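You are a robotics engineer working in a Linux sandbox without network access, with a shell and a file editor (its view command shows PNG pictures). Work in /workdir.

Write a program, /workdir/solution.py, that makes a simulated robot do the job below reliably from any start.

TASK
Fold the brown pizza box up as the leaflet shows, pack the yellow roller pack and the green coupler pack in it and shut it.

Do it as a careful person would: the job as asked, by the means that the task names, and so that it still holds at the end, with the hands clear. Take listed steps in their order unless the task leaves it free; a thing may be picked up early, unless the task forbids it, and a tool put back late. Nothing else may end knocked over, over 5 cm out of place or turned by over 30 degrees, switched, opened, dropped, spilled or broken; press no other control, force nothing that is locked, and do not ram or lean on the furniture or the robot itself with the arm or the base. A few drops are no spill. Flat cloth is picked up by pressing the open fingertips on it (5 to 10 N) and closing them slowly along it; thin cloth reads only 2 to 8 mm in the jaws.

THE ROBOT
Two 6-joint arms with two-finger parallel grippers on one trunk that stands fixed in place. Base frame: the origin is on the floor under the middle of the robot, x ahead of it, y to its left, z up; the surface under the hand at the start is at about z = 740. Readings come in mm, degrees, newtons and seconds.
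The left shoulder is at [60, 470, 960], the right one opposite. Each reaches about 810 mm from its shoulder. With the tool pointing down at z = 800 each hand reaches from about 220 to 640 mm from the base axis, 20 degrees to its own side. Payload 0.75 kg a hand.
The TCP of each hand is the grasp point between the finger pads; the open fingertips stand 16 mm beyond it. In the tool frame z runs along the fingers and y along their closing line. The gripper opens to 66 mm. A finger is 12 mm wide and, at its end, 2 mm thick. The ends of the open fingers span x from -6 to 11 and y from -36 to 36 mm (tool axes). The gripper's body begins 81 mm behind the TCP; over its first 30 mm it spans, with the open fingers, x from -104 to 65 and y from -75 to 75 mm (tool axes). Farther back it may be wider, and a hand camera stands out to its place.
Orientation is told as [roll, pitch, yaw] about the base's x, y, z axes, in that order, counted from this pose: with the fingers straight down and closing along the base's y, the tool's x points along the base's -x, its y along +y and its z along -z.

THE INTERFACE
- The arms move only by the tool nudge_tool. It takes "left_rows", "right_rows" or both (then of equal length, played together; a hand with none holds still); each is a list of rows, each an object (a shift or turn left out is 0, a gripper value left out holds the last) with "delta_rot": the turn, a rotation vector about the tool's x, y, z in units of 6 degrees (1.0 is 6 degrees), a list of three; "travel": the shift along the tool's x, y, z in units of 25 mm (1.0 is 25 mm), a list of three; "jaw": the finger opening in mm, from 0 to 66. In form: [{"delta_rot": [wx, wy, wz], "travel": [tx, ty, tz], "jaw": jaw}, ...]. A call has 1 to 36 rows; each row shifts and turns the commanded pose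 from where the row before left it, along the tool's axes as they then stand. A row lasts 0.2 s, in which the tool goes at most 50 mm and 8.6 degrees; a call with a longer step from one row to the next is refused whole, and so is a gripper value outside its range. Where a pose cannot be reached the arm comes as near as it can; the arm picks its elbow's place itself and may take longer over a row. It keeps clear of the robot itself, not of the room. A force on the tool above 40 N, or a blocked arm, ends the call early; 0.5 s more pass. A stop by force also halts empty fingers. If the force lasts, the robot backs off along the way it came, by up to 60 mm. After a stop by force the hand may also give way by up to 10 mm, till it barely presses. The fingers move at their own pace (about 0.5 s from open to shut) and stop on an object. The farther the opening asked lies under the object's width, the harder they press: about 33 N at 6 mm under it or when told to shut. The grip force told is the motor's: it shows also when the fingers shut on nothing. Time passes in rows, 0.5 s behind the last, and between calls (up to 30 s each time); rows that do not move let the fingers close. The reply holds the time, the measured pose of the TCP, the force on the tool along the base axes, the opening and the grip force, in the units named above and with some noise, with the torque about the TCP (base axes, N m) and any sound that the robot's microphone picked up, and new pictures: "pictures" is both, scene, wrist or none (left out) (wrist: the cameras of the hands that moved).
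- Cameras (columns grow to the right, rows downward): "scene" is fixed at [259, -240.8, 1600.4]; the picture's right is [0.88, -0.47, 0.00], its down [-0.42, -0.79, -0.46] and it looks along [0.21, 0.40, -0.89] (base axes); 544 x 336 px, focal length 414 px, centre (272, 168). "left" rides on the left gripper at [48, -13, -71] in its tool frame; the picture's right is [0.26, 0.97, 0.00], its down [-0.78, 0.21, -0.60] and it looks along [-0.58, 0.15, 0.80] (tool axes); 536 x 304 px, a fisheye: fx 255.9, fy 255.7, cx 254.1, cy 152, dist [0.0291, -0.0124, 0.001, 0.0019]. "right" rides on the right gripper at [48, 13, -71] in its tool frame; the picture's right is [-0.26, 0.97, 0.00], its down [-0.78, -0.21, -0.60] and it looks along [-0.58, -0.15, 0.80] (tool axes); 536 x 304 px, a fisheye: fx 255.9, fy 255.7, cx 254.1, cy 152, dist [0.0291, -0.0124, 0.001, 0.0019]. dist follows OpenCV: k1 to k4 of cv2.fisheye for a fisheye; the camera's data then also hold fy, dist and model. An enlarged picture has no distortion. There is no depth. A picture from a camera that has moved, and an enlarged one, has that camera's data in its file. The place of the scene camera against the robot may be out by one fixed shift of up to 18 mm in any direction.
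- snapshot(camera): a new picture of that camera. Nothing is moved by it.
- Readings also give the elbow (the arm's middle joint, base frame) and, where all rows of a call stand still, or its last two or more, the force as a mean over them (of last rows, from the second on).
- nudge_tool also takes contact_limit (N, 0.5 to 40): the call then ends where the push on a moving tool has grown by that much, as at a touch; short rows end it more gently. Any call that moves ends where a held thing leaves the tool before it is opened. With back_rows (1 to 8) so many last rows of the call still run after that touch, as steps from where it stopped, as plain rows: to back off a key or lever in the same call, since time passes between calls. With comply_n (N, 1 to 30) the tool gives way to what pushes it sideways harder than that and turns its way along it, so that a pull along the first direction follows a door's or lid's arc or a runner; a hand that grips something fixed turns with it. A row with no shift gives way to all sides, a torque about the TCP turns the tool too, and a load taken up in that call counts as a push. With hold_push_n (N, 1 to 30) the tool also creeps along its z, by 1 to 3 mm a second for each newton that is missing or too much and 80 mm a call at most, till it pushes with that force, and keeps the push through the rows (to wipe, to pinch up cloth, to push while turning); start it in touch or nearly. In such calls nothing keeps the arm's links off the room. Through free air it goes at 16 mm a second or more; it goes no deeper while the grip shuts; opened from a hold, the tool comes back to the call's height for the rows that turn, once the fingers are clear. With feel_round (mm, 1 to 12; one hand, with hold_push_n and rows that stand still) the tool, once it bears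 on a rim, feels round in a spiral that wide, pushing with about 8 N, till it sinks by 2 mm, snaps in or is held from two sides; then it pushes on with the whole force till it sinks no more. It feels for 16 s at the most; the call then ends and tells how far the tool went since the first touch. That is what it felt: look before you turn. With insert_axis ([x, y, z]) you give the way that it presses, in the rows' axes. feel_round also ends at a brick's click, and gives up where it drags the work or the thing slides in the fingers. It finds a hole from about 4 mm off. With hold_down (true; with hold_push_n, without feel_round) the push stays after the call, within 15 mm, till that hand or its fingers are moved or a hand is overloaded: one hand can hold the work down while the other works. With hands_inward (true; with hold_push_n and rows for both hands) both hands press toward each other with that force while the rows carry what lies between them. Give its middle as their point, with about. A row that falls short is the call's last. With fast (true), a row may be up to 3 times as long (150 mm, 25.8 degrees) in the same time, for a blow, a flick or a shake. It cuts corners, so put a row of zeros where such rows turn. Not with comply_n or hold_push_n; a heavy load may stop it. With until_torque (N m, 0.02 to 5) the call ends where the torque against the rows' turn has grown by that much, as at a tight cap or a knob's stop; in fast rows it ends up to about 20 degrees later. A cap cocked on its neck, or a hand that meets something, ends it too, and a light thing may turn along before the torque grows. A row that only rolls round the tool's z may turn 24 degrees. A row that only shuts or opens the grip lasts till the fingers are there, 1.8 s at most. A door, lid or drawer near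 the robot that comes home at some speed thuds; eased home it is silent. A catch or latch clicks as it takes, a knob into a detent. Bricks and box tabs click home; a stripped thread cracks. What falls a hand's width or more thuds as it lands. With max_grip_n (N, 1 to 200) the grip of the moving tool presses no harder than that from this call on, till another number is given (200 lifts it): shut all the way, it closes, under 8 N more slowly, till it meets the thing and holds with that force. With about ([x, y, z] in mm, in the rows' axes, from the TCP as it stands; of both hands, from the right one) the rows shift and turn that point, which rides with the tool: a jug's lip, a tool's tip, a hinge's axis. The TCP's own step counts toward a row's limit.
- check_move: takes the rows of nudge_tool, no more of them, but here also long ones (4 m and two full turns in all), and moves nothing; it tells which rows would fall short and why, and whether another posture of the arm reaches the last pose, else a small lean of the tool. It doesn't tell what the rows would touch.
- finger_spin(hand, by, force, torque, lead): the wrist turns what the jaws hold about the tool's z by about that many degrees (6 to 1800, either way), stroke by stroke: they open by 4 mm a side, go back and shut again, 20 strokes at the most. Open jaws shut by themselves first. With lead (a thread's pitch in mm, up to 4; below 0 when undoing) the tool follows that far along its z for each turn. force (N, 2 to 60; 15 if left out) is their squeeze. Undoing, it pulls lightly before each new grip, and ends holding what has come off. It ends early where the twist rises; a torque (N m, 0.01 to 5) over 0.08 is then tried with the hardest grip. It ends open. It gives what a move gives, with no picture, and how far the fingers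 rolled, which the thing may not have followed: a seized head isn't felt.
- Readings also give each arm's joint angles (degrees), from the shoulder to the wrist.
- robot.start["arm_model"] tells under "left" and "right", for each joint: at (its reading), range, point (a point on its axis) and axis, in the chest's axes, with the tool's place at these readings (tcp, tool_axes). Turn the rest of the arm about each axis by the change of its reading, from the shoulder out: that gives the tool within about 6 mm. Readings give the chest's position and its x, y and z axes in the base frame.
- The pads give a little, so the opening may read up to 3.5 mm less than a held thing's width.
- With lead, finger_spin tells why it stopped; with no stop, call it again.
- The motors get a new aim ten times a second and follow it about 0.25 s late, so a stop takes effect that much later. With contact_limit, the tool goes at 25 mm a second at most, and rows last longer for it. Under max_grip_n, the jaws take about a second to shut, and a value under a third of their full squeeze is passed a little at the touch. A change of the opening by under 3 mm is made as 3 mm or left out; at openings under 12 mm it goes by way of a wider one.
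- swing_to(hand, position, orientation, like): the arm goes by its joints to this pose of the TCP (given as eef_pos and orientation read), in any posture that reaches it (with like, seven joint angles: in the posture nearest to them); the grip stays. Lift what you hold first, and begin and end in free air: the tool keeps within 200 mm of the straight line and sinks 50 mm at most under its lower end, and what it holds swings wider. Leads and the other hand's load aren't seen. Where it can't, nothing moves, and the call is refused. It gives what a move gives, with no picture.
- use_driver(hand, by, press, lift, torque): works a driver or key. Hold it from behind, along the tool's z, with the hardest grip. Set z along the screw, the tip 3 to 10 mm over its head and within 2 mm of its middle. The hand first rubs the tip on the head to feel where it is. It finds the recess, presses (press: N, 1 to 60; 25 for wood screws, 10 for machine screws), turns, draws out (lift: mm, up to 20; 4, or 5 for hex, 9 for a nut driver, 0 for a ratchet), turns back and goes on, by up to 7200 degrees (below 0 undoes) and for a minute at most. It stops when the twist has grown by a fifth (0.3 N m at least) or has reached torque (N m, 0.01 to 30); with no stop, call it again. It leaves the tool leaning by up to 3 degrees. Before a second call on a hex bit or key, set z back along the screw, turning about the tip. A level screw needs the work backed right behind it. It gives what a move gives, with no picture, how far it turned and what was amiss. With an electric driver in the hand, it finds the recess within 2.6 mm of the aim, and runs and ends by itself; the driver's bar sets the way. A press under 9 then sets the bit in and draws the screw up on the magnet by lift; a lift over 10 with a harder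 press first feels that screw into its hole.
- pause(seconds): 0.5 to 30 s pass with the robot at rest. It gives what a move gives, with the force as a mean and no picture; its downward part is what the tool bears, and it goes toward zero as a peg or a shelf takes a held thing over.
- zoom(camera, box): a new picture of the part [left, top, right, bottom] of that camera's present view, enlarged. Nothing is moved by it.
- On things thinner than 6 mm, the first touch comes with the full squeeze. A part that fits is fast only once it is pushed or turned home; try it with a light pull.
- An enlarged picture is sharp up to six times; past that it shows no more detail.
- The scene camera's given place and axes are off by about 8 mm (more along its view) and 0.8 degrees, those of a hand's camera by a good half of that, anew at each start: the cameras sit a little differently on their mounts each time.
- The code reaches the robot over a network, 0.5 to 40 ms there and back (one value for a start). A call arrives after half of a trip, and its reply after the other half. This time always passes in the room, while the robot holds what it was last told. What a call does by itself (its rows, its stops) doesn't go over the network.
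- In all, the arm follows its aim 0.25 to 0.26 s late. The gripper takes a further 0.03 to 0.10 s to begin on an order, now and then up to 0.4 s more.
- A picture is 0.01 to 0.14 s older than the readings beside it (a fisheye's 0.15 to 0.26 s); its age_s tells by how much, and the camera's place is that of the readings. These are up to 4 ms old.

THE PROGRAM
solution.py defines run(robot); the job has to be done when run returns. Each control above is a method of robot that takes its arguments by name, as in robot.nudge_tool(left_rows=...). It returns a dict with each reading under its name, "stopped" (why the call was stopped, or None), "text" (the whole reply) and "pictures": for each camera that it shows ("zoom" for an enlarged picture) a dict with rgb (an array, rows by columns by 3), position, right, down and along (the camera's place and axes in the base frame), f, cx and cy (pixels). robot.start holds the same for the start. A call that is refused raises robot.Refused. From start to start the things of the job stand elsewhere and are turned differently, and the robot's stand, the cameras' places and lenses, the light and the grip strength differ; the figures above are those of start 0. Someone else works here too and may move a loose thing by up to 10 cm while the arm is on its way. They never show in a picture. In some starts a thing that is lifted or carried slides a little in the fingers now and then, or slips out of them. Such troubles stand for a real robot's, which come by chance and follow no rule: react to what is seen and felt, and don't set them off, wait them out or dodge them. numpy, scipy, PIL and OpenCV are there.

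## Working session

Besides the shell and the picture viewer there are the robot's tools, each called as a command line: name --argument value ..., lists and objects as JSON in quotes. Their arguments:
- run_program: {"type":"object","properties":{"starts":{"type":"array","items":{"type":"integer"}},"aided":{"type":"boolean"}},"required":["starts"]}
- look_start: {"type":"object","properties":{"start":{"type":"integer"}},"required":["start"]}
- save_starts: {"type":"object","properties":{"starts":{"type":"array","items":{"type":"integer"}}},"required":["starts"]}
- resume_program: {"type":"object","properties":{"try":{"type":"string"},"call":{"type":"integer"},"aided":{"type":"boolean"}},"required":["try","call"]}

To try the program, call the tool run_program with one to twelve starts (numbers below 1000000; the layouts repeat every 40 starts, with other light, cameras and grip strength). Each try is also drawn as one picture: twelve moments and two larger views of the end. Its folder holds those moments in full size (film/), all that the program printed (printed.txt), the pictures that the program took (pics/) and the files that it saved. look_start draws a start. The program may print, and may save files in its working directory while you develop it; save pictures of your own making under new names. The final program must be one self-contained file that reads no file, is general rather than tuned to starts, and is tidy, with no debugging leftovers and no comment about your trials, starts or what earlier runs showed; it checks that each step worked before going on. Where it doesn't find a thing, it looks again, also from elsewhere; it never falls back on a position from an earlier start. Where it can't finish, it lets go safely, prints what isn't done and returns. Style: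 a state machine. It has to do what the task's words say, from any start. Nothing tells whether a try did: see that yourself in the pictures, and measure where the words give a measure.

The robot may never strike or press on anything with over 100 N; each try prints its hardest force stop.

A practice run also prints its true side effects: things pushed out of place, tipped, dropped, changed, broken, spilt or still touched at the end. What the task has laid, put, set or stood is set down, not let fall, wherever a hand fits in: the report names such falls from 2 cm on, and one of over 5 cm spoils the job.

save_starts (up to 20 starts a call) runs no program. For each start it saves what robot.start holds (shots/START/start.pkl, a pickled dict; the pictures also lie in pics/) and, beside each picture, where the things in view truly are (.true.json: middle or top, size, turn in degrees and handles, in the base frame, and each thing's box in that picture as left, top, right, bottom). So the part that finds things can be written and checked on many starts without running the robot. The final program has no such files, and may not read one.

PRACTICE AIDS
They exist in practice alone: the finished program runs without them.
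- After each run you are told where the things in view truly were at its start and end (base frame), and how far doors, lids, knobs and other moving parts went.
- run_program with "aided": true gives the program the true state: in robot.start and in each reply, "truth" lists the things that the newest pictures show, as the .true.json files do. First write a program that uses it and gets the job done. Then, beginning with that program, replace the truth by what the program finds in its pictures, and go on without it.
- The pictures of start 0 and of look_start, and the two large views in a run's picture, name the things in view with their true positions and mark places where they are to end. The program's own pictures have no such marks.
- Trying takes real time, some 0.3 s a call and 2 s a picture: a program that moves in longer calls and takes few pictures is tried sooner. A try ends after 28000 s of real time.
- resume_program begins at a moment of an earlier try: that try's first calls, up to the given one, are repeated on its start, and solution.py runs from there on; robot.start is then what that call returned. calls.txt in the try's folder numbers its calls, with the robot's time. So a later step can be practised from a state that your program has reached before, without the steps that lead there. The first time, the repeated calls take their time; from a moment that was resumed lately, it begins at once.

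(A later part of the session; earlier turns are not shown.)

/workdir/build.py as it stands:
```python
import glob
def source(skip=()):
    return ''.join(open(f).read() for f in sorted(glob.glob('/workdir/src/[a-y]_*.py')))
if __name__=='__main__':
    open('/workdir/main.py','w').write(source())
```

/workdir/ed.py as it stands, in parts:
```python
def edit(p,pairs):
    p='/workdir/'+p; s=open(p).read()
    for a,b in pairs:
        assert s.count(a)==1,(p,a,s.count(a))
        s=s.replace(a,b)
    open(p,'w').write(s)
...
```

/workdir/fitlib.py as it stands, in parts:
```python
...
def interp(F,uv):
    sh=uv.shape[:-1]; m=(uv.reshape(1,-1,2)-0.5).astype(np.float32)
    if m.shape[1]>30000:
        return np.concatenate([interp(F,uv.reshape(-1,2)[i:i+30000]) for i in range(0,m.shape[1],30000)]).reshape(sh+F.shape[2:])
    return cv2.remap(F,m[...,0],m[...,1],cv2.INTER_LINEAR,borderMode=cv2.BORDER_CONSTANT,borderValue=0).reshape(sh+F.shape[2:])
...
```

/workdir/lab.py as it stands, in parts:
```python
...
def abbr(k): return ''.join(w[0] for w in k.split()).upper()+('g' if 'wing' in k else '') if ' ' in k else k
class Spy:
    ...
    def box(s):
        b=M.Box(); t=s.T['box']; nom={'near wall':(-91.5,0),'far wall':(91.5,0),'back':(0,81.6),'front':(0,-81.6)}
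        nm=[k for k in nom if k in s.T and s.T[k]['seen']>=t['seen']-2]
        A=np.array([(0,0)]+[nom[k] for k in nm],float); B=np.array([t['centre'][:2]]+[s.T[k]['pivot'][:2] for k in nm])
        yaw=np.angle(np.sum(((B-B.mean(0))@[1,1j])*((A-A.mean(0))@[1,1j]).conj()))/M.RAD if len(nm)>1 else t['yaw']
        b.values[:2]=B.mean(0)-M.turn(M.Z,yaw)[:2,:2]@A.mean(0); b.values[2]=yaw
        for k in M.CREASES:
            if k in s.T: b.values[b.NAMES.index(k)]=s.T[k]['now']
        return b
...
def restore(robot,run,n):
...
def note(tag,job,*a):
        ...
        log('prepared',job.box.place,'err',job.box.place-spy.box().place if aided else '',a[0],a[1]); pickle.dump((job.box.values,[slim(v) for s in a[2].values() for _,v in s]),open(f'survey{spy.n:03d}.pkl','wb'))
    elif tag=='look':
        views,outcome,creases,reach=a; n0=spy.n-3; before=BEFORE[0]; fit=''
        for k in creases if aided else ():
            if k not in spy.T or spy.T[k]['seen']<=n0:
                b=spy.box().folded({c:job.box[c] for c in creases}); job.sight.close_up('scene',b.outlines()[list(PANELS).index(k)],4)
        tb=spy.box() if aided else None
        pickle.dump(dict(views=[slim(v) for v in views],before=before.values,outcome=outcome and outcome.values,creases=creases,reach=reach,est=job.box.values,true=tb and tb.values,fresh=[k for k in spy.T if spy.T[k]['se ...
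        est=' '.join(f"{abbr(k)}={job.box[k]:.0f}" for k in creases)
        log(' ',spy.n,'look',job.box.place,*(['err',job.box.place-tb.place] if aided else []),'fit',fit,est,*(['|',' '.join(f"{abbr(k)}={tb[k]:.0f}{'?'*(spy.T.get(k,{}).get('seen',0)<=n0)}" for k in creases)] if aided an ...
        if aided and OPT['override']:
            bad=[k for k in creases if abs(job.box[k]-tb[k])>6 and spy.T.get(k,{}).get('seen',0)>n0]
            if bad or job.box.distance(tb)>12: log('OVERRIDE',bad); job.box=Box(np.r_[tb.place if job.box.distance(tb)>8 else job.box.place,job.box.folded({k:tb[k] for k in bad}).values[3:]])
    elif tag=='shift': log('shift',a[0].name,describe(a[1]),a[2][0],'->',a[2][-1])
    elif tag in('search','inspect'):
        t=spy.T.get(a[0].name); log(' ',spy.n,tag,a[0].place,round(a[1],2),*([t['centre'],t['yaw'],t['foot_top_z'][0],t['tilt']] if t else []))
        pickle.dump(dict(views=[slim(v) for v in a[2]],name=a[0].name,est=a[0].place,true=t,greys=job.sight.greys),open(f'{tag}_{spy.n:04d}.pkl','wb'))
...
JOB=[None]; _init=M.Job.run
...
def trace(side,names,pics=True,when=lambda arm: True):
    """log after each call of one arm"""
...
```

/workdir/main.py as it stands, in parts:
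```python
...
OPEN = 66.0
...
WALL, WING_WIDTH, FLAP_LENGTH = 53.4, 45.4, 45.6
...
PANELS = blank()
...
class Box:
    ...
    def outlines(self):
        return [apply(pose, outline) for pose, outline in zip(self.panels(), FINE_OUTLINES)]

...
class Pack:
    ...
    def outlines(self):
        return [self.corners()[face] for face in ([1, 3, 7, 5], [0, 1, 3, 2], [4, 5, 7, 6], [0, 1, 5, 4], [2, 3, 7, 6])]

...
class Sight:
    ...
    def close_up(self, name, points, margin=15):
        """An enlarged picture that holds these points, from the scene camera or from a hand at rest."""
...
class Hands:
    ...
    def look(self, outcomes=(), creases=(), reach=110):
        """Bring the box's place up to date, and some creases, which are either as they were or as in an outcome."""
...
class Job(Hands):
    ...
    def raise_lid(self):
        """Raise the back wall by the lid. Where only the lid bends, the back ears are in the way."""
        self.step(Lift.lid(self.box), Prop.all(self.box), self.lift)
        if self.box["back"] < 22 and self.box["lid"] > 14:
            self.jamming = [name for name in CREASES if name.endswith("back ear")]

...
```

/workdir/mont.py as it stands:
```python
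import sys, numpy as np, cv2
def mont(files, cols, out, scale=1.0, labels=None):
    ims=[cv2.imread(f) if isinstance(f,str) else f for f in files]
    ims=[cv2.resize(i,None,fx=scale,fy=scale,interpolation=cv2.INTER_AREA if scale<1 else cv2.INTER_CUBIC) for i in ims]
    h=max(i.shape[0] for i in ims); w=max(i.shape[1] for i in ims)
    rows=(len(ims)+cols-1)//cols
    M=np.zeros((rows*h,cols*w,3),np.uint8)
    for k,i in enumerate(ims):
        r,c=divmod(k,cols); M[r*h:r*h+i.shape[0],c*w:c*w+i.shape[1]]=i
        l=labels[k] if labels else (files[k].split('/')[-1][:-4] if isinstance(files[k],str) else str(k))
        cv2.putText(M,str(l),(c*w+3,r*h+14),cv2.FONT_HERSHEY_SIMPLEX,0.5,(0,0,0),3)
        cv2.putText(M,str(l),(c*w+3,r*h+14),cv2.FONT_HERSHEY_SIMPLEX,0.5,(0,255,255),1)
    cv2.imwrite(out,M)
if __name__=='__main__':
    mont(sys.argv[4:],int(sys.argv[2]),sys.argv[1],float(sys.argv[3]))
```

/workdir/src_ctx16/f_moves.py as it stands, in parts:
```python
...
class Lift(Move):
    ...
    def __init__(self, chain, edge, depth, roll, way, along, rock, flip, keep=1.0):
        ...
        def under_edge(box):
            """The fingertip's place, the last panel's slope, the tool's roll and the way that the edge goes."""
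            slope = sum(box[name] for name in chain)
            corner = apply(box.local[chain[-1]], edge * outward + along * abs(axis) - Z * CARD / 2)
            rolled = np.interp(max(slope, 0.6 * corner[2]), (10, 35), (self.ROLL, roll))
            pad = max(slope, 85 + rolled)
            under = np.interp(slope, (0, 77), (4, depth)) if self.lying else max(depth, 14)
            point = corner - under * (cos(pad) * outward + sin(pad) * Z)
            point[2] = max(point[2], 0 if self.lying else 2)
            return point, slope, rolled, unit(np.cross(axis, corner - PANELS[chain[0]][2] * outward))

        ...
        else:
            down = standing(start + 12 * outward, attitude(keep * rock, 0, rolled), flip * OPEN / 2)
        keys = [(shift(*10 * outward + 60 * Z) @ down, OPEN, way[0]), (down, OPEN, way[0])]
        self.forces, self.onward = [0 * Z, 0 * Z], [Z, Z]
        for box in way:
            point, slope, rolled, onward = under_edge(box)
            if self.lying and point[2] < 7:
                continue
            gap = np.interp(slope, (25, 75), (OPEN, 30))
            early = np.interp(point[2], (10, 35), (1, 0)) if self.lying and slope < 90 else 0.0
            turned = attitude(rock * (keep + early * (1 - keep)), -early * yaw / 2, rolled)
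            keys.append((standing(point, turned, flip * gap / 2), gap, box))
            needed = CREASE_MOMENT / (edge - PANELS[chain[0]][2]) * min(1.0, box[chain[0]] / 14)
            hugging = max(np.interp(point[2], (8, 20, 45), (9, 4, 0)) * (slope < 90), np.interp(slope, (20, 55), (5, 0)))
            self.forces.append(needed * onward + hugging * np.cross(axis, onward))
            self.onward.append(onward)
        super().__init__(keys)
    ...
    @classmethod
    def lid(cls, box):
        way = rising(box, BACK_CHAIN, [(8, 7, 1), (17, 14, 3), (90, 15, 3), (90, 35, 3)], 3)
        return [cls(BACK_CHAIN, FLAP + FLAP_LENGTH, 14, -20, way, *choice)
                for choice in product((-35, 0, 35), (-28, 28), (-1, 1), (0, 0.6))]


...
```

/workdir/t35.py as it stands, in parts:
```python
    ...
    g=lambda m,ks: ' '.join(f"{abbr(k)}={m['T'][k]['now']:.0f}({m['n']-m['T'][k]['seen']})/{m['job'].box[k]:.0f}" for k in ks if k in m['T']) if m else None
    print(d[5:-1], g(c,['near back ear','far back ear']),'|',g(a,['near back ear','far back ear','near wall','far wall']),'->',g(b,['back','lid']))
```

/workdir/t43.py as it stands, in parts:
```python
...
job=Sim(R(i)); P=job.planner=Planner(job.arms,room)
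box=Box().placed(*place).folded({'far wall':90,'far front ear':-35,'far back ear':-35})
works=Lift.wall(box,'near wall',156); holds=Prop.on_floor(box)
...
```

resume_program --try "098_start83" --call 443 --aided true

```text
start 83: the program crashed; ended at 841 s after 59 calls; force stops 0; side effects: none; picture: runs/099_start83/film.png
truly, at the start (base frame, mm): brown pizza box middle [411.0, 91.0, 741.0], turned 18.0 degrees; yellow roller pack middle [291.0, -223.0, 757.0], turned -97.0 degrees; brown pizza box inside top [410.0, 92.0, 743.0], turned 18.0 degrees; green coupler pack middle [400.0, -237.0, 757.0], turned -97.0 degrees; brown pizza box left side middle [298.0, 55.0, 741.0], turned to 0.0 degrees (shut 90.0, open 0.0); brown pizza box left back ear middle [266.0, 157.0, 741.0], turned to 0.0 degrees (shut 90.0, open 0.0); brown pizza box left front ear middle [331.0, -48.0, 741.0], turned to -0.0 degrees (shut 90.0, open 0.0); brown pizza box back wall middle [378.0, 194.0, 741.0], turned to -0.0 degrees (shut 90.0, open 0.0); brown pizza box front wall middle [444.0, -12.0, 741.0], turned to -0.0 degrees (shut 90.0, open 0.0); small plywood board middle [345.0, -230.0, 744.0], turned -97.0 degrees; brown pizza box wall top middle [453.0, -41.0, 741.0], turned to -0.0 degrees (shut 90.0, open 0.0); brown pizza box inner wall middle [462.0, -69.0, 741.0], turned to -0.0 degrees (shut 90.0, open 0.0); brown pizza box right side middle [524.0, 127.0, 741.0], turned to 0.0 degrees (shut 90.0, open 0.0); brown pizza box left lid wing middle [243.0, 262.0, 741.0], turned to 0.0 degrees (shut 90.0, open 0.0); brown pizza box right back ear middle [491.0, 229.0, 741.0], turned to 0.0 degrees (shut 90.0, open 0.0); brown pizza box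 lid middle [346.0, 292.0, 741.0], turned to 0.0 degrees (shut 90.0, open 0.0)
truly, at the end (base frame, mm): brown pizza box middle [361.0, 59.0, 741.0], turned 0.0 degrees; yellow roller pack middle [291.0, -223.0, 757.0], turned -97.0 degrees; brown pizza box inside top [361.0, 61.0, 743.0], turned 0.0 degrees; green coupler pack middle [400.0, -237.0, 757.0], turned -97.0 degrees; brown pizza box lid flap middle [360.0, 264.0, 927.0], turned to 1.5 degrees (shut 90.0, open 0.0); small plywood board middle [345.0, -230.0, 744.0], turned -97.0 degrees; brown pizza box lid middle [360.0, 219.0, 840.0], turned to 27.2 degrees (shut 90.0, open 0.0); brown pizza box right lid wing middle [468.0, 222.0, 843.0], turned to 0.0 degrees (shut 90.0, open 0.0); brown pizza box left lid wing middle [253.0, 220.0, 843.0], turned to 0.1 degrees (shut 90.0, open 0.0); brown pizza box wall top middle [362.0, -20.0, 795.0], turned to 90.0 degrees (shut 90.0, open 0.0); cross coupler middle [545.0, -385.0, 753.0], turned -45.0 degrees; brown pizza box front wall middle [362.0, -23.0, 768.0], turned to 89.5 degrees (shut 90.0, open 0.0); brown pizza box inner wall middle [362.0, -16.0, 768.0], turned to 89.2 degrees (shut 90.0, open 0.0); brown pizza box left front ear middle [300.0, -20.0, 768.0], turned to 89.6 degrees (shut 90.0, open 0.0); brown pizza box right front ear middle [425.0, -19.0, 768.0], turned to 89.6 degrees (shut 90.0, open 0.0); teal gear motor middle [545.0, -486.0, 758.0], turned -90.0 degrees
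truly, parts that move: brown pizza box left side turns from 90 (shut) to 0 (open) degrees: 0 at the start, 0 to 154.8 on the way, 90 at the end; brown pizza box left back ear turns from 90 (shut) to 0 (open) degrees: 0 at the start, -58.4 to 160.1 on the way, 92.4 at the end; brown pizza box left front ear turns from 90 (shut) to 0 (open) degrees: -0 at the start, -58.5 to 146.4 on the way, 89.6 at the end; brown pizza box back wall turns from 90 (shut) to 0 (open) degrees: -0 at the start, -0.7 to 35.4 on the way, 35.2 at the end; brown pizza box front wall turns from 90 (shut) to 0 (open) degrees: -0 at the start, -0.1 to 90.6 on the way, 89.5 at the end; brown pizza box wall top turns from 90 (shut) to 0 (open) degrees: -0 at the start, -0.1 to 97.2 on the way, 90 at the end; brown pizza box inner wall turns from 90 (shut) to 0 (open) degrees: -0 at the start, -0 to 110.8 on the way, 89.2 at the end; brown pizza box right side turns from 90 (shut) to 0 (open) degrees: 0 at the start, 0 to 152 on the way, 89.3 at the end
start 448 front=89.5 top=90.0 inner=89.2 lid=0.0 flap=-0.0 FWg=0.0 FFE=89.6 NWg=0.1 NFE=89.6 | est front=90 top=90 inner=90 back=0 lid=0 flap=0 FW=90 FWg=0 FFE=90 FBE=90 NW=90 NWg=0 NFE=90 NBE=98
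raised 502 front=89.5 top=90.0 inner=89.2 back=35.2 lid=27.2 flap=1.5 FW=89.3 FWg=0.0 FFE=89.6 FBE=88.5 NW=90.0 NWg=0.1 NFE=89.6 NBE=92.4 | est front=90 top=90 inner=90 back=33 lid=32 flap=-1 FW=90 FWg=0 FFE=90 FBE=90 NW=90 NWg=0 NFE=90 NBE=98
Traceback (most recent call last):
  File "solution.py", line 13, in run
    job.refold_ear(); show('refolded')
    ~~~~~~~~~~~~~~^^
  File "/workdir/main.py", line 2427, in refold_ear
    self.step(Carry.ear(self.box, self.jamming.pop(), 6), Prop.all(self.box), self.carry)
                                  ~~~~~~~~~~~~~~~~^^
IndexError: pop from empty list
```

```bash
cd /workdir; cat > solution.py <<'E'
import sys; sys.path.insert(0,'/workdir')
from lab import *
def run(robot):
    job=restore(robot,'098_start83/',548); spy=job.link.robot; JOB[0]=job
    def show(tag):
        job.look()
        for cam in ('left','right'):
            for k in ('far back ear','near back ear'):
                v=job.sight.close_up(cam,job.box.outlines()[list(PANELS).index(k)],4); cv2.imwrite(f'{tag}_{cam}_{k[0]}.png',v.rgb[...,::-1].astype(np.uint8))
        print(tag,spy.n,' '.join(f"{abbr(k)}={spy.T[k]['now']:.1f}" for k in M.CREASES if k in spy.T), '| est', ' '.join(f"{abbr(k)}={job.box[k]:.0f}" for k in M.CREASES))
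    OPT.update(override=False)
    show('start')
    trace('left',['back','lid','far back ear','near back ear','far wall','near wall'],when=lambda a: a.holder is not None)
    job.raise_lid(); show('raised')
E
```

```text
(no output)
```

resume_program --try "098_start83" --call 548 --aided true

```text
start 83: the program ran to its end; ended at 1015 s after 73 calls; force stops 0; side effects: none; picture: runs/100_start83/film.png
truly, at the start (base frame, mm): brown pizza box middle [411.0, 91.0, 741.0], turned 18.0 degrees; yellow roller pack middle [291.0, -223.0, 757.0], turned -97.0 degrees; brown pizza box inside top [410.0, 92.0, 743.0], turned 18.0 degrees; green coupler pack middle [400.0, -237.0, 757.0], turned -97.0 degrees; brown pizza box left side middle [298.0, 55.0, 741.0], turned to 0.0 degrees (shut 90.0, open 0.0); brown pizza box left back ear middle [266.0, 157.0, 741.0], turned to 0.0 degrees (shut 90.0, open 0.0); brown pizza box left front ear middle [331.0, -48.0, 741.0], turned to -0.0 degrees (shut 90.0, open 0.0); brown pizza box back wall middle [378.0, 194.0, 741.0], turned to -0.0 degrees (shut 90.0, open 0.0); brown pizza box front wall middle [444.0, -12.0, 741.0], turned to -0.0 degrees (shut 90.0, open 0.0); small plywood board middle [345.0, -230.0, 744.0], turned -97.0 degrees; brown pizza box wall top middle [453.0, -41.0, 741.0], turned to -0.0 degrees (shut 90.0, open 0.0); brown pizza box inner wall middle [462.0, -69.0, 741.0], turned to -0.0 degrees (shut 90.0, open 0.0); brown pizza box right side middle [524.0, 127.0, 741.0], turned to 0.0 degrees (shut 90.0, open 0.0); brown pizza box left lid wing middle [243.0, 262.0, 741.0], turned to 0.0 degrees (shut 90.0, open 0.0); brown pizza box right back ear middle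 [491.0, 229.0, 741.0], turned to 0.0 degrees (shut 90.0, open 0.0); brown pizza box lid middle [346.0, 292.0, 741.0], turned to 0.0 degrees (shut 90.0, open 0.0)
truly, at the end (base frame, mm): brown pizza box middle [362.0, 64.0, 741.0], turned 1.0 degrees; yellow roller pack middle [291.0, -223.0, 757.0], turned -97.0 degrees; brown pizza box inside top [362.0, 66.0, 743.0], turned 1.0 degrees; green coupler pack middle [400.0, -237.0, 757.0], turned -97.0 degrees; brown pizza box lid flap middle [356.0, 352.0, 834.0], turned to 1.2 degrees (shut 90.0, open 0.0); small plywood board middle [345.0, -230.0, 744.0], turned -97.0 degrees; brown pizza box lid middle [358.0, 265.0, 787.0], turned to 18.7 degrees (shut 90.0, open 0.0); brown pizza box right lid wing middle [465.0, 271.0, 788.0], turned to 0.0 degrees (shut 90.0, open 0.0); brown pizza box wall top middle [364.0, -14.0, 795.0], turned to 89.8 degrees (shut 90.0, open 0.0); cross coupler middle [545.0, -385.0, 753.0], turned -45.0 degrees; brown pizza box left lid wing middle [251.0, 266.0, 788.0], turned to 0.1 degrees (shut 90.0, open 0.0); brown pizza box front wall middle [364.0, -18.0, 768.0], turned to 89.5 degrees (shut 90.0, open 0.0); brown pizza box inner wall middle [364.0, -11.0, 768.0], turned to 89.4 degrees (shut 90.0, open 0.0); teal gear motor middle [545.0, -486.0, 758.0], turned -90.0 degrees; brown pizza box right back ear middle [422.0, 144.0, 767.0], turned to 88.6 degrees (shut 90.0, open 0.0); brown pizza box back wall middle [360.0, 172.0, 746.0], turned to 9.6 degrees (shut 90.0, open 0.0)
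truly, parts that move: brown pizza box left side turns from 90 (shut) to 0 (open) degrees: 0 at the start, 0 to 91.5 on the way, 91.4 at the end; brown pizza box left back ear turns from 90 (shut) to 0 (open) degrees: 0 at the start, 0 to 158.1 on the way, 93.8 at the end; brown pizza box left front ear turns from 90 (shut) to 0 (open) degrees: -0 at the start, -0 to -0 on the way, -0 at the end; brown pizza box back wall turns from 90 (shut) to 0 (open) degrees: -0 at the start, -0 to 44.2 on the way, 9.6 at the end; brown pizza box front wall turns from 90 (shut) to 0 (open) degrees: -0 at the start, -0 to 90.6 on the way, 89.5 at the end; brown pizza box wall top turns from 90 (shut) to 0 (open) degrees: -0 at the start, -0 to 90.1 on the way, 89.8 at the end; brown pizza box inner wall turns from 90 (shut) to 0 (open) degrees: -0 at the start, -0 to 89.4 on the way, 89.4 at the end; brown pizza box right side turns from 90 (shut) to 0 (open) degrees: 0 at the start, 0 to 91.4 on the way, 91.3 at the end
start 555 front=89.5 top=89.9 inner=89.3 back=8.9 lid=18.6 flap=1.2 FWg=0.0 FFE=89.6 FBE=88.7 NWg=0.1 | est front=90 top=90 inner=90 back=8 lid=19 flap=2 FW=90 FWg=0 FFE=90 FBE=106 NW=90 NWg=0 NFE=90 NBE=101
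raised 621 front=89.5 top=89.8 inner=89.4 back=9.6 lid=18.7 flap=1.2 FW=91.3 FWg=0.0 FFE=89.6 FBE=88.6 NW=91.4 NWg=0.1 NBE=93.8 | est front=90 top=90 inner=90 back=9 lid=19 flap=2 FW=90 FWg=0 FFE=90 FBE=106 NW=90 NWg=0 NFE=90 NBE=101
```

```bash
cd /workdir; grep " T " runs/100_start83/log.txt | cut -c1-200; P=runs/100_start83; ls $P/pk*.png | wc -l; python3 mont.py view/m2.png 4 0.72 $P/start_left_f.png $P/start_left_n.png $P/start_right_f.png $P/start_right_n.png $(ls $P/pk*.png | awk 'NR%3==0' | head -8); sed -n 1,60p src/c_card.py
```

```text
   T 567 10 tip [  0.9 297.7 159.3] z [ 0.  -3.4 -9.4] lag [-0.9 -1.6 -0.6] g 65.8 F [1.8 0.3 3.9] back=9 lid=19 FBE=89 NBE=94 FW=91 NW=91
   T 569 5 tip [ -2.2 285.9 101.4] z [-0.  -3.4 -9.4] lag [ 2.2  0.2 -2.7] g 65.8 F [3.  0.4 4.4] back=9 lid=19 FBE=89 NBE=94 FW=91 NW=91
   T 571 1 tip [ -1.7 285.3  98.4] z [-0.1 -3.4 -9.4] lag [1.7 0.8 0.3] g 65.8 F [-6.2  1.5  1.9] back=9 lid=19 FBE=89 NBE=94 FW=91 NW=91
   T 573 8 tip [  0.9 261.  124.2] z [ 0.  -3.6 -9.3] lag [-0.9  3.7 -0.6] g 57.0 F [-0.  -0.2 -6.3] back=12 lid=24 FBE=89 NBE=94 FW=91 NW=91
   T 575 8 tip [  0.6 241.4 160.2] z [ 0.  -3.4 -9.4] lag [-0.6 -0.8  1.1] g 50.9 F [ 0.1  0.1 -7.9] back=18 lid=29 FBE=89 NBE=94 FW=91 NW=91
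   T 577 8 tip [  0.8 207.1 194.4] z [ 0.  -3.4 -9.4] lag [-0.8  0.4  0.2] g 42.1 F [-3.8  2.5 -4.5] back=24 lid=36 FBE=89 NBE=94 FW=91 NW=91
   T 579 8 tip [  0.5 170.6 216.2] z [-0.  -3.4 -9.4] lag [-0.5 -1.1  2.8] g 33.3 F [-7.7  5.  -3.4] back=30 lid=42 FBE=89 NBE=94 FW=91 NW=91
   T 581 10 tip [  1.8 125.8 231.5] z [-0.1 -3.4 -9.4] lag [-1.8 -0.1  3.5] g 30.2 F [-7.2  4.6 -2.8] back=36 lid=49 FBE=89 NBE=94 FW=91 NW=91
   T 583 12 tip [  1.7  76.6 239.1] z [-0.  -3.4 -9.4] lag [-1.7  1.7  3. ] g 30.2 F [-7.4  7.5 -3.4] back=43 lid=55 FBE=89 NBE=94 FW=91 NW=91 tilt=1
   T 585 12 tip [ -0.3  29.6 236.8] z [-0.1 -3.5 -9.4] lag [0.3 0.8 2.6] g 30.2 F [-7.6  7.8 -2.7] back=10 lid=19 FBE=89 NBE=94 FW=91 NW=91
   T 587 10 tip [ -0.   -9.3 222.8] z [-0.  -3.4 -9.4] lag [0.  0.3 5.3] g 30.2 F [-7.1  8.  -1.3] back=10 lid=19 FBE=89 NBE=94 FW=91 NW=91
   T 589 8 tip [  2.2 -37.9 207. ] z [-0.  -3.4 -9.4] lag [-2.2 -0.8  4.2] g 30.2 F [-7.  10.1 -2.1] back=10 lid=19 FBE=89 NBE=94 FW=91 NW=91
   T 591 3 tip [  2.3 -38.6 206.8] z [-0.  -3.4 -9.4] lag [-2.3 -0.1  4.4] g 30.2 F [-6.3  9.7 -0.7] back=10 lid=19 FBE=89 NBE=94 FW=91 NW=91
   T 593 3 tip [  2.2 -38.9 207.2] z [-0.  -3.4 -9.4] lag [-2.2  0.2  3.9] g 30.2 F [-7.1  7.9 -1.7] back=10 lid=19 FBE=89 NBE=94 FW=91 NW=91
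   T 595 3 tip [  4.1 -37.6 206.7] z [ 0.  -3.3 -9.4] lag [-4.1 -1.1  4.5] g 30.2 F [-5.8  9.  -3.2] back=10 lid=19 FBE=89 NBE=94 FW=91 NW=91
   T 597 3 tip [  4.2 -37.7 206.8] z [ 0.1 -3.3 -9.4] lag [-4.2 -1.   4.3] g 30.2 F [-5.6  6.6 -1.5] back=10 lid=19 FBE=89 NBE=94 FW=91 NW=91
   T 599 3 tip [  4.3 -37.8 206.9] z [ 0.1 -3.3 -9.4] lag [-4.3 -0.9  4.2] g 30.2 F [-5.7  6.5 -1.1] back=10 lid=19 FBE=89 NBE=94 FW=91 NW=91
   T 601 35 tip [  1.7 187.6 209.7] z [ 0.1 -3.5 -9.4] lag [-1.7  0.9 -1.5] g 37.1 F [ 9.5 -5.   0. ] back=10 lid=19 FBE=89 NBE=94 FW=91 NW=91
   T 603 4 tip [  0.4 204.  252.3] z [ 0.1 -3.4 -9.4] lag [-0.4 -1.6 -1.4] g 37.1 F [-0.3 -1.1 -6.2] back=10 lid=19 FBE=89 NBE=94 FW=91 NW=91
19


# ---------------------------------------------------------------- the blank

CARD = 3.0
SIDE, FRONT, EAR, WING, LID, FLAP = 91.5, 81.6, 78.15, 86.9, 134.7, 288.0     # creases, from the floor's middle
TOP, INNER, INNER_EDGE = 134.6, 141.3, 193.0
WALL, WING_WIDTH, FLAP_LENGTH = 53.4, 45.4, 45.6
CREASE_MOMENT = 220.0       # N mm, about what a long crease takes once it yields
SIDES = (("far", 1), ("near", -1))


def mirrored(half):
    return half + [(-x, y) for x, y in reversed(half)]


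def blank():
    """name: (parent, the crease's outward direction, its distance, the outline as it lies flat)."""
    panels = {
        "floor": (None, None, 0, mirrored([(SIDE, -FRONT), (SIDE, FRONT)])),
        "front": ("floor", -Y, FRONT, mirrored([(92.7, -FRONT), (92.7, -TOP)])),
        "top": ("front", -Y, TOP, mirrored([(89.2, -TOP), (88.9, -INNER)])),
        "inner": ("top", -Y, INNER, mirrored([(88.9, -INNER), (86.1, -193), (68, -193), (66, -195.9),
                                              (34.5, -195.9), (32.5, -193)])),
        "back": ("floor", Y, FRONT, mirrored([(92.7, FRONT), (92.7, LID)])),
        "lid": ("back", Y, LID, mirrored([(87.4, LID), (87.4, FLAP)])),
        "flap": ("lid", Y, FLAP, mirrored([(82.7, FLAP), (70.7, 333.6)])),
    }
    wall = [(SIDE, -EAR), (144.9, -EAR), (144.9, EAR), (SIDE, EAR)]
    ear = [(94.7, EAR), (142.9, EAR), (143, 118.3), (132.9, 138.5), (94.7, 138.5)]
    wing = [(WING, 141.1), (96.3, 143.3), (105.7, 149.6), (114.9, 159.8), (123.7, 173.7), (132.4, 191),
            (132.3, 264.4), (WING, 282.2)]
    for side, s in SIDES:
        panels[side + " wall"] = ("floor", s * X, SIDE, [(s * x, y) for x, y in wall])
        panels[side + " wing"] = ("lid", s * X, WING, [(s * x, y) for x, y in wing])
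        for end, e in (("front", -1), ("back", 1)):
            panels[f"{side} {end} ear"] = (side + " wall", e * Y, EAR, [(s * x, e * y) for x, y in ear])
    return panels


PANELS = blank()
CREASES = list(PANELS)[1:]
OUTLINES = [np.array(panel[3], np.float32) for panel in PANELS.values()]


def rim_samples():
    """Points along the panels' outlines: the panel's number, the point and the outward direction."""
    owners, points, outward = [], [], []
    for number, outline in enumerate(OUTLINES):
        sense = np.sign(cv2.contourArea(outline, oriented=True))
        for a, b in zip(outline, np.roll(outline, -1, axis=0)):
            length = np.linalg.norm(b - a)
            count = int((length - 2) / 6)
            for k in range(count):
                owners.append(number)
                points.append([*(a + unit(b - a) * (2 + (k + 0.5) / count * (length - 4))), 0])
                outward.append(sense * np.cross([*unit(b - a), 0], Z))
    return np.array(owners), np.array(points), np.array(outward)
```

View /workdir/view/m2.png

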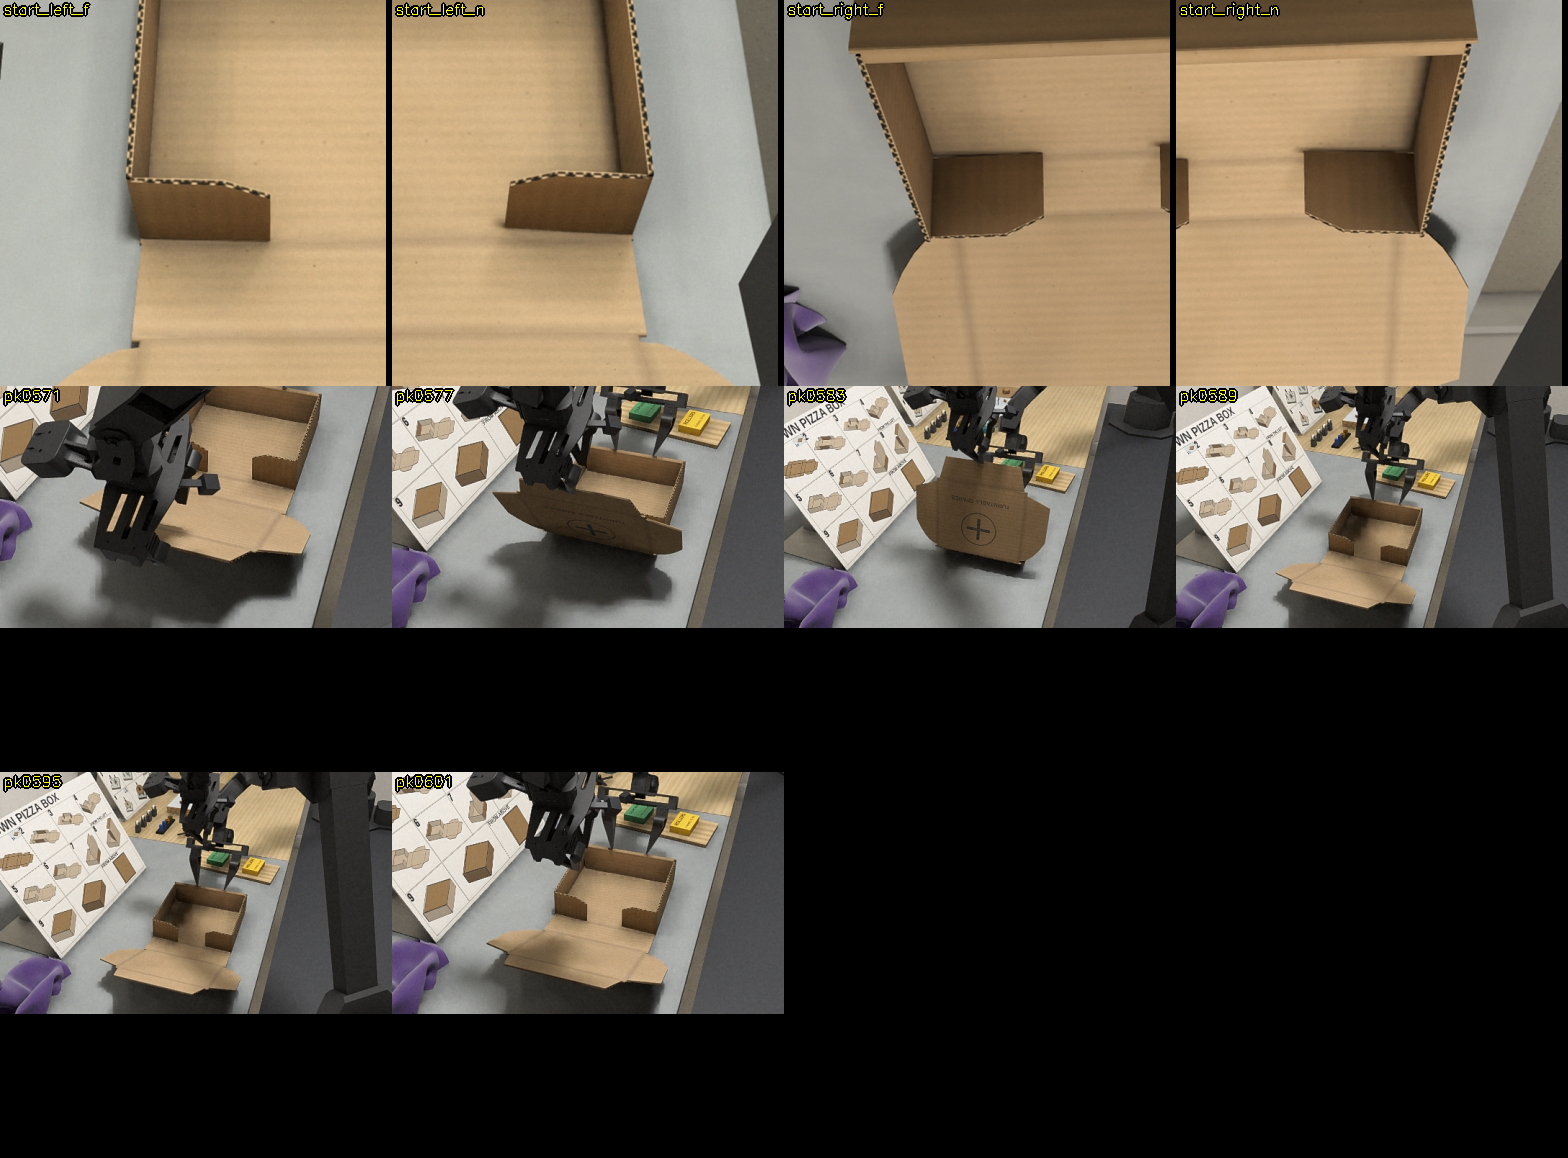

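```bash
cd /workdir; for f in runs/09[0-8]*/log.txt; do awk -v f=$(echo $f | cut -d/ -f2) '/^==/{s=$3; if(s=="refold_ear") r=r" REFOLD"} s=="raise_lid" && /look/ && /back=/{sub(/.*fit +[0-9]* */,""); gsub(/±[0-9.]+/,""); r=r" ; "$0} END{if(r)print f,r}' $f; done | cut -c1-200; cat t18.py
```

```text
091_start1  ; back=1 lid=18 flap=2 | back=2? lid=17? flap=1 ; back=1 lid=18 ; back=1 lid=18 ; back=0 lid=21 flap=2 | back=2? lid=20? flap=1 ; back=0 lid=21 ; back=0 lid=21 ; back=1 lid=23 flap=2 | bac
091_start12  ; back=8 lid=25 flap=2 | back=10? lid=24? flap=1 ; back=8 lid=25 ; back=8 lid=25 ; back=8 lid=30 flap=1 | back=10? lid=27? flap=1 ; back=8 lid=30 ; back=8 lid=30 ; back=8 lid=26 flap=3 | 
091_start14  ; back=40 lid=17 flap=0 | back=42? lid=15 flap=2 ; back=42 lid=17 flap=-9 | back=43? lid=16 flap=1
091_start22  ; back=10 lid=20 flap=2 | back=12 lid=19 flap=1 ; back=10 lid=20 ; back=10 lid=20 ; back=10 lid=19 flap=2 | back=11 lid=19 flap=1 ; back=10 lid=19 ; back=10 lid=19 ; back=12 lid=21 flap=2
091_start3  ; back=35 lid=26 flap=1 | back=38? lid=23? flap=2 ; back=39 lid=15 flap=-3 | back=42? lid=12? flap=1?
091_start33  ; back=5 lid=19 flap=2 | back=6? lid=19? flap=1 ; back=5 lid=19 ; back=5 lid=19 ; back=5 lid=22 flap=1 | back=6? lid=22? flap=1 ; back=5 lid=22 ; back=5 lid=22 ; back=4 lid=24 flap=-0 | b
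091_start7  ; back=43 lid=15 flap=-2 | back=43 lid=15 flap=2 ; back=43 lid=17 flap=-3 | back=44 lid=16 flap=1
091_start9  ; back=40 lid=18 flap=-0 | back=43? lid=15? flap=2 ; back=40 lid=17 flap=-2 | back=43? lid=14? flap=1 ; back=14 lid=26 ; back=14 lid=26 ; back=25 lid=29 flap=-1 | back=28? lid=25? flap=1
093_start0  ; back=42 lid=14 flap=1 | back=42? lid=15 flap=1 ; back=42 lid=18 flap=-1 | back=43? lid=16 flap=1
093_start1  ; back=40 lid=20 flap=-3 | back=43? lid=16? flap=2 ; back=41 lid=21 flap=-7 | back=44? lid=16? flap=1
093_start12  ; back=41 lid=18 flap=2 | back=44? lid=16? flap=2
093_start18  ; back=42 lid=18 flap=-1 | back=44? lid=16 flap=2 ; back=43 lid=17 flap=-4 | back=43? lid=16 flap=1
093_start21  ; back=41 lid=18 flap=1 | back=44? lid=16? flap=2 ; back=40 lid=19 flap=-4 | back=43? lid=16 flap=1
093_start22  ; back=44 lid=14 flap=9 | back=44? lid=16 flap=2 ; back=43 lid=17 flap=3 | back=44 lid=17 flap=1
093_start26  ; back=35 lid=27 flap=-8 | back=43? lid=16 flap=2 ; back=43 lid=15 flap=-7 | back=43? lid=16 flap=2
093_start29  ; back=39 lid=20 flap=-0 | back=43? lid=16? flap=2? ; back=39 lid=21 flap=-6 | back=43? lid=16? flap=1?
093_start33  ; back=41 lid=18 flap=1 | back=43? lid=15? flap=2 ; back=39 lid=19 flap=-2 | back=43? lid=15? flap=1
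093_start35  ; back=42 lid=17 flap=-0 | back=43? lid=15 flap=2 ; back=42 lid=17 flap=1 | back=43? lid=16 flap=1
093_start39  ; back=40 lid=20 flap=-1 | back=43? lid=16? flap=2 ; back=40 lid=21 flap=-5 | back=43? lid=16? flap=1
093_start5  ; back=41 lid=19 flap=1 | back=44? lid=16? flap=2 ; back=40 lid=20 flap=0 | back=43? lid=16? flap=1
098_start64  ; back=43 lid=16 flap=3 ; back=43 lid=16 flap=-1
098_start81  ; back=39 lid=20 flap=-0 ; back=39 lid=21 flap=-8
098_start83  ; back=8 lid=18 flap=2 REFOLD REFOLD ; back=8 lid=19 flap=2 REFOLD REFOLD ; back=8 lid=19 flap=2 REFOLD REFOLD ; back=8 lid=18 flap=2 REFOLD
098_start87  ; back=42 lid=17 flap=-2 ; back=44 lid=16 flap=-9
098_start89  ; back=41 lid=18 flap=0 ; back=41 lid=21 flap=-10
098_start90  ; back=41 lid=18 flap=1 ; back=40 lid=20 flap=-4
"""the whole plan, offline"""
from lab import *
import lab, util
rooms=pickle.load(open('rooms.pkl','rb')); OUT=[]; JAM=int(os.environ.get('JAM',0))
def nt(tag,job,*a):
    if tag=='plan': nt.cost=a[0][0]
M.note=nt
class R:
    Refused=KeyError
    def __init__(s,i): s.start=util.start(i)
class Sim(Job):
    def relocate(s,place):
        arm,move,places=s.planner.shifting(s.box,place); t=[v for k,v in s.T.items() if 'board' in k]+[dict(centre=(0,-900),yaw=0,size=(1,1))]; t=t[0]
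        low=s.box.folded({n:max(0,s.box[n]) for n in CREASES}).cloud; low=low[low[:,2]<11]
        P=carried(frames_of(np.linspace(places[0],places[-1],40)),low); q=abs(apply(invert(frame_at(*t['centre'][:2],t['yaw'])),P)[...,:2])-np.array(t['size'][:2])/2
        d=(np.linalg.norm(np.maximum(q,0),axis=-1)+np.minimum(q.max(-1),0)).min()
        if d<6: OUT.append(f'**{d:.0f}**')
        s.box=s.box.placed(*places[-1]+np.random.randn(3)*((4,4,2.5) if isinstance(move,Prop) else (2,2,1)))
        OUT.append(('slide' if isinstance(move,Prop) else '')+str(tuple(places[-1].round().astype(int).tolist())).replace(' ',''))
    def hover(s,arm,move): return True
    def step(s,works,holds,act,creases=()):
        arm,work,hold=s.arrange(works,holds); s.box=work.outcome(s.box) if not isinstance(work,Curl) else Curl.locked(s.box); s.link.clicks+=isinstance(work,Curl); OUT.append(f"{abbr(work.creases[0])}:{arm.name[0]}{nt.cost:.0f}")
        if isinstance(work,Carry) and 'ear' in work.creases[0]: s.box=s.box.folded({work.creases[0]:83})
        if JAM and work.creases==BACK_CHAIN and not hasattr(s,'jam'): s.jam=1; s.box=s.box.folded({'back':5,'lid':20})
    def stow(s,name):
        t=s.T[name]; pack=Pack(name,(*t['centre'][:2],(t['yaw']+90)%180-90,749)); arm,puts=s.planner.fetching(s.box,pack); s.arrange(puts,[],[arm]); s.packed.append(name); OUT.append(f"{name[0]}:{arm.name[0]}{nt.cost:.0f}")
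    def seat_tabs(s): s.arrange([Prop.on_wall(s.box,*c) for c in product((0,12,24),(-1,1))],[]); s.seated=True; OUT.append(f'seat{nt.cost:.0f}')
    def recover(s): raise Stop
def sim(i):
    job=Sim(R(i)); job.T=util.truth(i); room=Room.__new__(Room); place,room.table,h=rooms[i]; room.heights=dict(h); room.snag=None; cloth=np.float32(h[0]==60)*60; room.heights[0]=np.maximum(h[0]-cloth,-room.grown(-room.grown(cloth,10),25)); job.box=Box().placed(*place); job.planner=Planner(job.arms,room); OUT.clear(); t=time.time(); np.random.seed(i)
    import io,contextlib
    with contextlib.redirect_stdout(io.StringIO()) as f:
        try: job.run()
        except Stop: pass
    print(i,place.astype(int),' '.join(OUT),'' if 'packed and shut' in f.getvalue() else 'XXX '+f.getvalue().strip(),round(time.time()-t),flush=True); return job
if __name__=='__main__':
    for i in map(int,sys.argv[1:]): sim(i)
```

```bash
cd /workdir; python3 - <<'E'
from ed import edit
edit('src/f_moves.py',[("under = np.interp(slope, (0, 77), (4, depth)) if self.lying else max(depth, 14)","under = max(np.interp(slope, (0, 77), (4, depth)), 0 if self.lying else 14)"),
("gap = np.interp(slope, (25, 75), (OPEN, 30))","gap = np.interp(slope, (25, 75), (OPEN, max(30, depth + 12)))"),
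('''    def lid(cls, box):
        way = rising''','''    def lid(cls, box):
        """The finger reaches far down: the more the lid's crease gives, the nearer the edge comes to the hinge."""
        way = rising'''),
("FLAP + FLAP_LENGTH, 14, -20, way","FLAP + FLAP_LENGTH, 38, -20, way")])
E
python3 build.py; (python3 t18.py $(seq 0 2 39) > o1.txt 2>&1 &) ; (python3 t18.py $(seq 1 2 39) > o2.txt 2>&1 &); sleep 1; cp o_all.txt o_prev.txt; head -c 600 o_prev.txt
```

```text
6 [380 126  -5] slide(366,126,0) FW:l11 (390,108,36) NW:r18 NFE:r3 (390,108,0) FBE:l3 NBE:l17 (378,36,-36) FFE:r9 (378,54,-18) front:r3 front:r17 (414,54,0) back:l3 NWg:l2 (378,36,36) FWg:l5 (390,0,0) NWg:l0 FWg:l0 back:l9 flap:l7 y:r10 g:r17 back:l22  65
8 [350 140  10] FW:l11 (390,126,27) NW:r34 FBE:l7 NFE:r17 (390,126,0) NBE:l17 (306,108,-27) FFE:r22 (318,126,-9) front:r2 (318,72,0) front:r10 (402,72,0) back:l3 NWg:l2 (366,54,36) FWg:l6 (378,18,0) NWg:l1 FWg:l0 back:l4 flap:l4 y:r15 g:r20 back:l23  61
9 [339 105  18] FW:l17 (396,99,4) NW:r41 FBE:l13 NBE:l20 (342,90,27) NFE:r2 (306,72,-18) F
```

resume_program --try "098_start83" --call 548 --aided true

```text
start 83: the program ran to its end; ended at 1010 s after 73 calls; force stops 0; side effects: none; picture: runs/101_start83/film.png
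truly, at the start (base frame, mm): brown pizza box middle [411.0, 91.0, 741.0], turned 18.0 degrees; yellow roller pack middle [291.0, -223.0, 757.0], turned -97.0 degrees; brown pizza box inside top [410.0, 92.0, 743.0], turned 18.0 degrees; green coupler pack middle [400.0, -237.0, 757.0], turned -97.0 degrees; brown pizza box left side middle [298.0, 55.0, 741.0], turned to 0.0 degrees (shut 90.0, open 0.0); brown pizza box left back ear middle [266.0, 157.0, 741.0], turned to 0.0 degrees (shut 90.0, open 0.0); brown pizza box left front ear middle [331.0, -48.0, 741.0], turned to -0.0 degrees (shut 90.0, open 0.0); brown pizza box back wall middle [378.0, 194.0, 741.0], turned to -0.0 degrees (shut 90.0, open 0.0); brown pizza box front wall middle [444.0, -12.0, 741.0], turned to -0.0 degrees (shut 90.0, open 0.0); small plywood board middle [345.0, -230.0, 744.0], turned -97.0 degrees; brown pizza box wall top middle [453.0, -41.0, 741.0], turned to -0.0 degrees (shut 90.0, open 0.0); brown pizza box inner wall middle [462.0, -69.0, 741.0], turned to -0.0 degrees (shut 90.0, open 0.0); brown pizza box right side middle [524.0, 127.0, 741.0], turned to 0.0 degrees (shut 90.0, open 0.0); brown pizza box left lid wing middle [243.0, 262.0, 741.0], turned to 0.0 degrees (shut 90.0, open 0.0); brown pizza box right back ear middle [491.0, 229.0, 741.0], turned to 0.0 degrees (shut 90.0, open 0.0); brown pizza box lid middle [346.0, 292.0, 741.0], turned to 0.0 degrees (shut 90.0, open 0.0)
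truly, at the end (base frame, mm): brown pizza box middle [362.0, 64.0, 741.0], turned 1.0 degrees; yellow roller pack middle [291.0, -223.0, 757.0], turned -97.0 degrees; brown pizza box inside top [362.0, 66.0, 743.0], turned 1.0 degrees; green coupler pack middle [400.0, -237.0, 757.0], turned -97.0 degrees; brown pizza box lid flap middle [359.0, 266.0, 925.0], turned to 1.2 degrees (shut 90.0, open 0.0); small plywood board middle [345.0, -230.0, 744.0], turned -97.0 degrees; brown pizza box lid middle [359.0, 225.0, 836.0], turned to 37.4 degrees (shut 90.0, open 0.0); brown pizza box right lid wing middle [467.0, 228.0, 839.0], turned to 0.0 degrees (shut 90.0, open 0.0); brown pizza box left lid wing middle [252.0, 224.0, 839.0], turned to 0.1 degrees (shut 90.0, open 0.0); brown pizza box wall top middle [364.0, -15.0, 795.0], turned to 89.9 degrees (shut 90.0, open 0.0); cross coupler middle [545.0, -385.0, 753.0], turned -45.0 degrees; brown pizza box front wall middle [364.0, -18.0, 768.0], turned to 89.5 degrees (shut 90.0, open 0.0); brown pizza box inner wall middle [364.0, -11.0, 768.0], turned to 89.3 degrees (shut 90.0, open 0.0); teal gear motor middle [545.0, -486.0, 758.0], turned -90.0 degrees; brown pizza box back wall middle [360.0, 169.0, 754.0], turned to 27.6 degrees (shut 90.0, open 0.0); brown pizza box right back ear middle [422.0, 144.0, 767.0], turned to 88.6 degrees (shut 90.0, open 0.0)
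truly, parts that move: brown pizza box left side turns from 90 (shut) to 0 (open) degrees: 0 at the start, 0 to 91.4 on the way, 91.4 at the end; brown pizza box left back ear turns from 90 (shut) to 0 (open) degrees: 0 at the start, 0 to 93.8 on the way, 93.8 at the end; brown pizza box left front ear turns from 90 (shut) to 0 (open) degrees: -0 at the start, -0 to 89.6 on the way, 89.6 at the end; brown pizza box back wall turns from 90 (shut) to 0 (open) degrees: -0 at the start, -0 to 60.4 on the way, 27.6 at the end; brown pizza box front wall turns from 90 (shut) to 0 (open) degrees: -0 at the start, -0 to 90.5 on the way, 89.5 at the end; brown pizza box wall top turns from 90 (shut) to 0 (open) degrees: -0 at the start, -0 to 89.9 on the way, 89.9 at the end; brown pizza box inner wall turns from 90 (shut) to 0 (open) degrees: -0 at the start, -0 to 89.3 on the way, 89.3 at the end; brown pizza box right side turns from 90 (shut) to 0 (open) degrees: 0 at the start, 0 to 91.4 on the way, 91.3 at the end
start 555 front=89.5 top=89.9 inner=89.3 back=8.9 lid=18.6 flap=1.2 FWg=0.0 FFE=89.6 FBE=88.7 NWg=0.1 | est front=90 top=90 inner=90 back=8 lid=19 flap=2 FW=90 FWg=0 FFE=90 FBE=106 NW=90 NWg=0 NFE=90 NBE=101
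raised 621 front=89.5 top=89.9 inner=89.3 back=27.6 lid=37.4 flap=1.2 FW=91.3 FWg=0.0 FFE=89.6 FBE=88.6 NW=91.4 NWg=0.1 NFE=89.6 NBE=93.8 | est front=90 top=90 inner=90 back=27 lid=40 flap=-1 FW=90 FWg=0 FFE=90 FBE=106 NW=90 NWg=0 NFE=90 NBE=101
```

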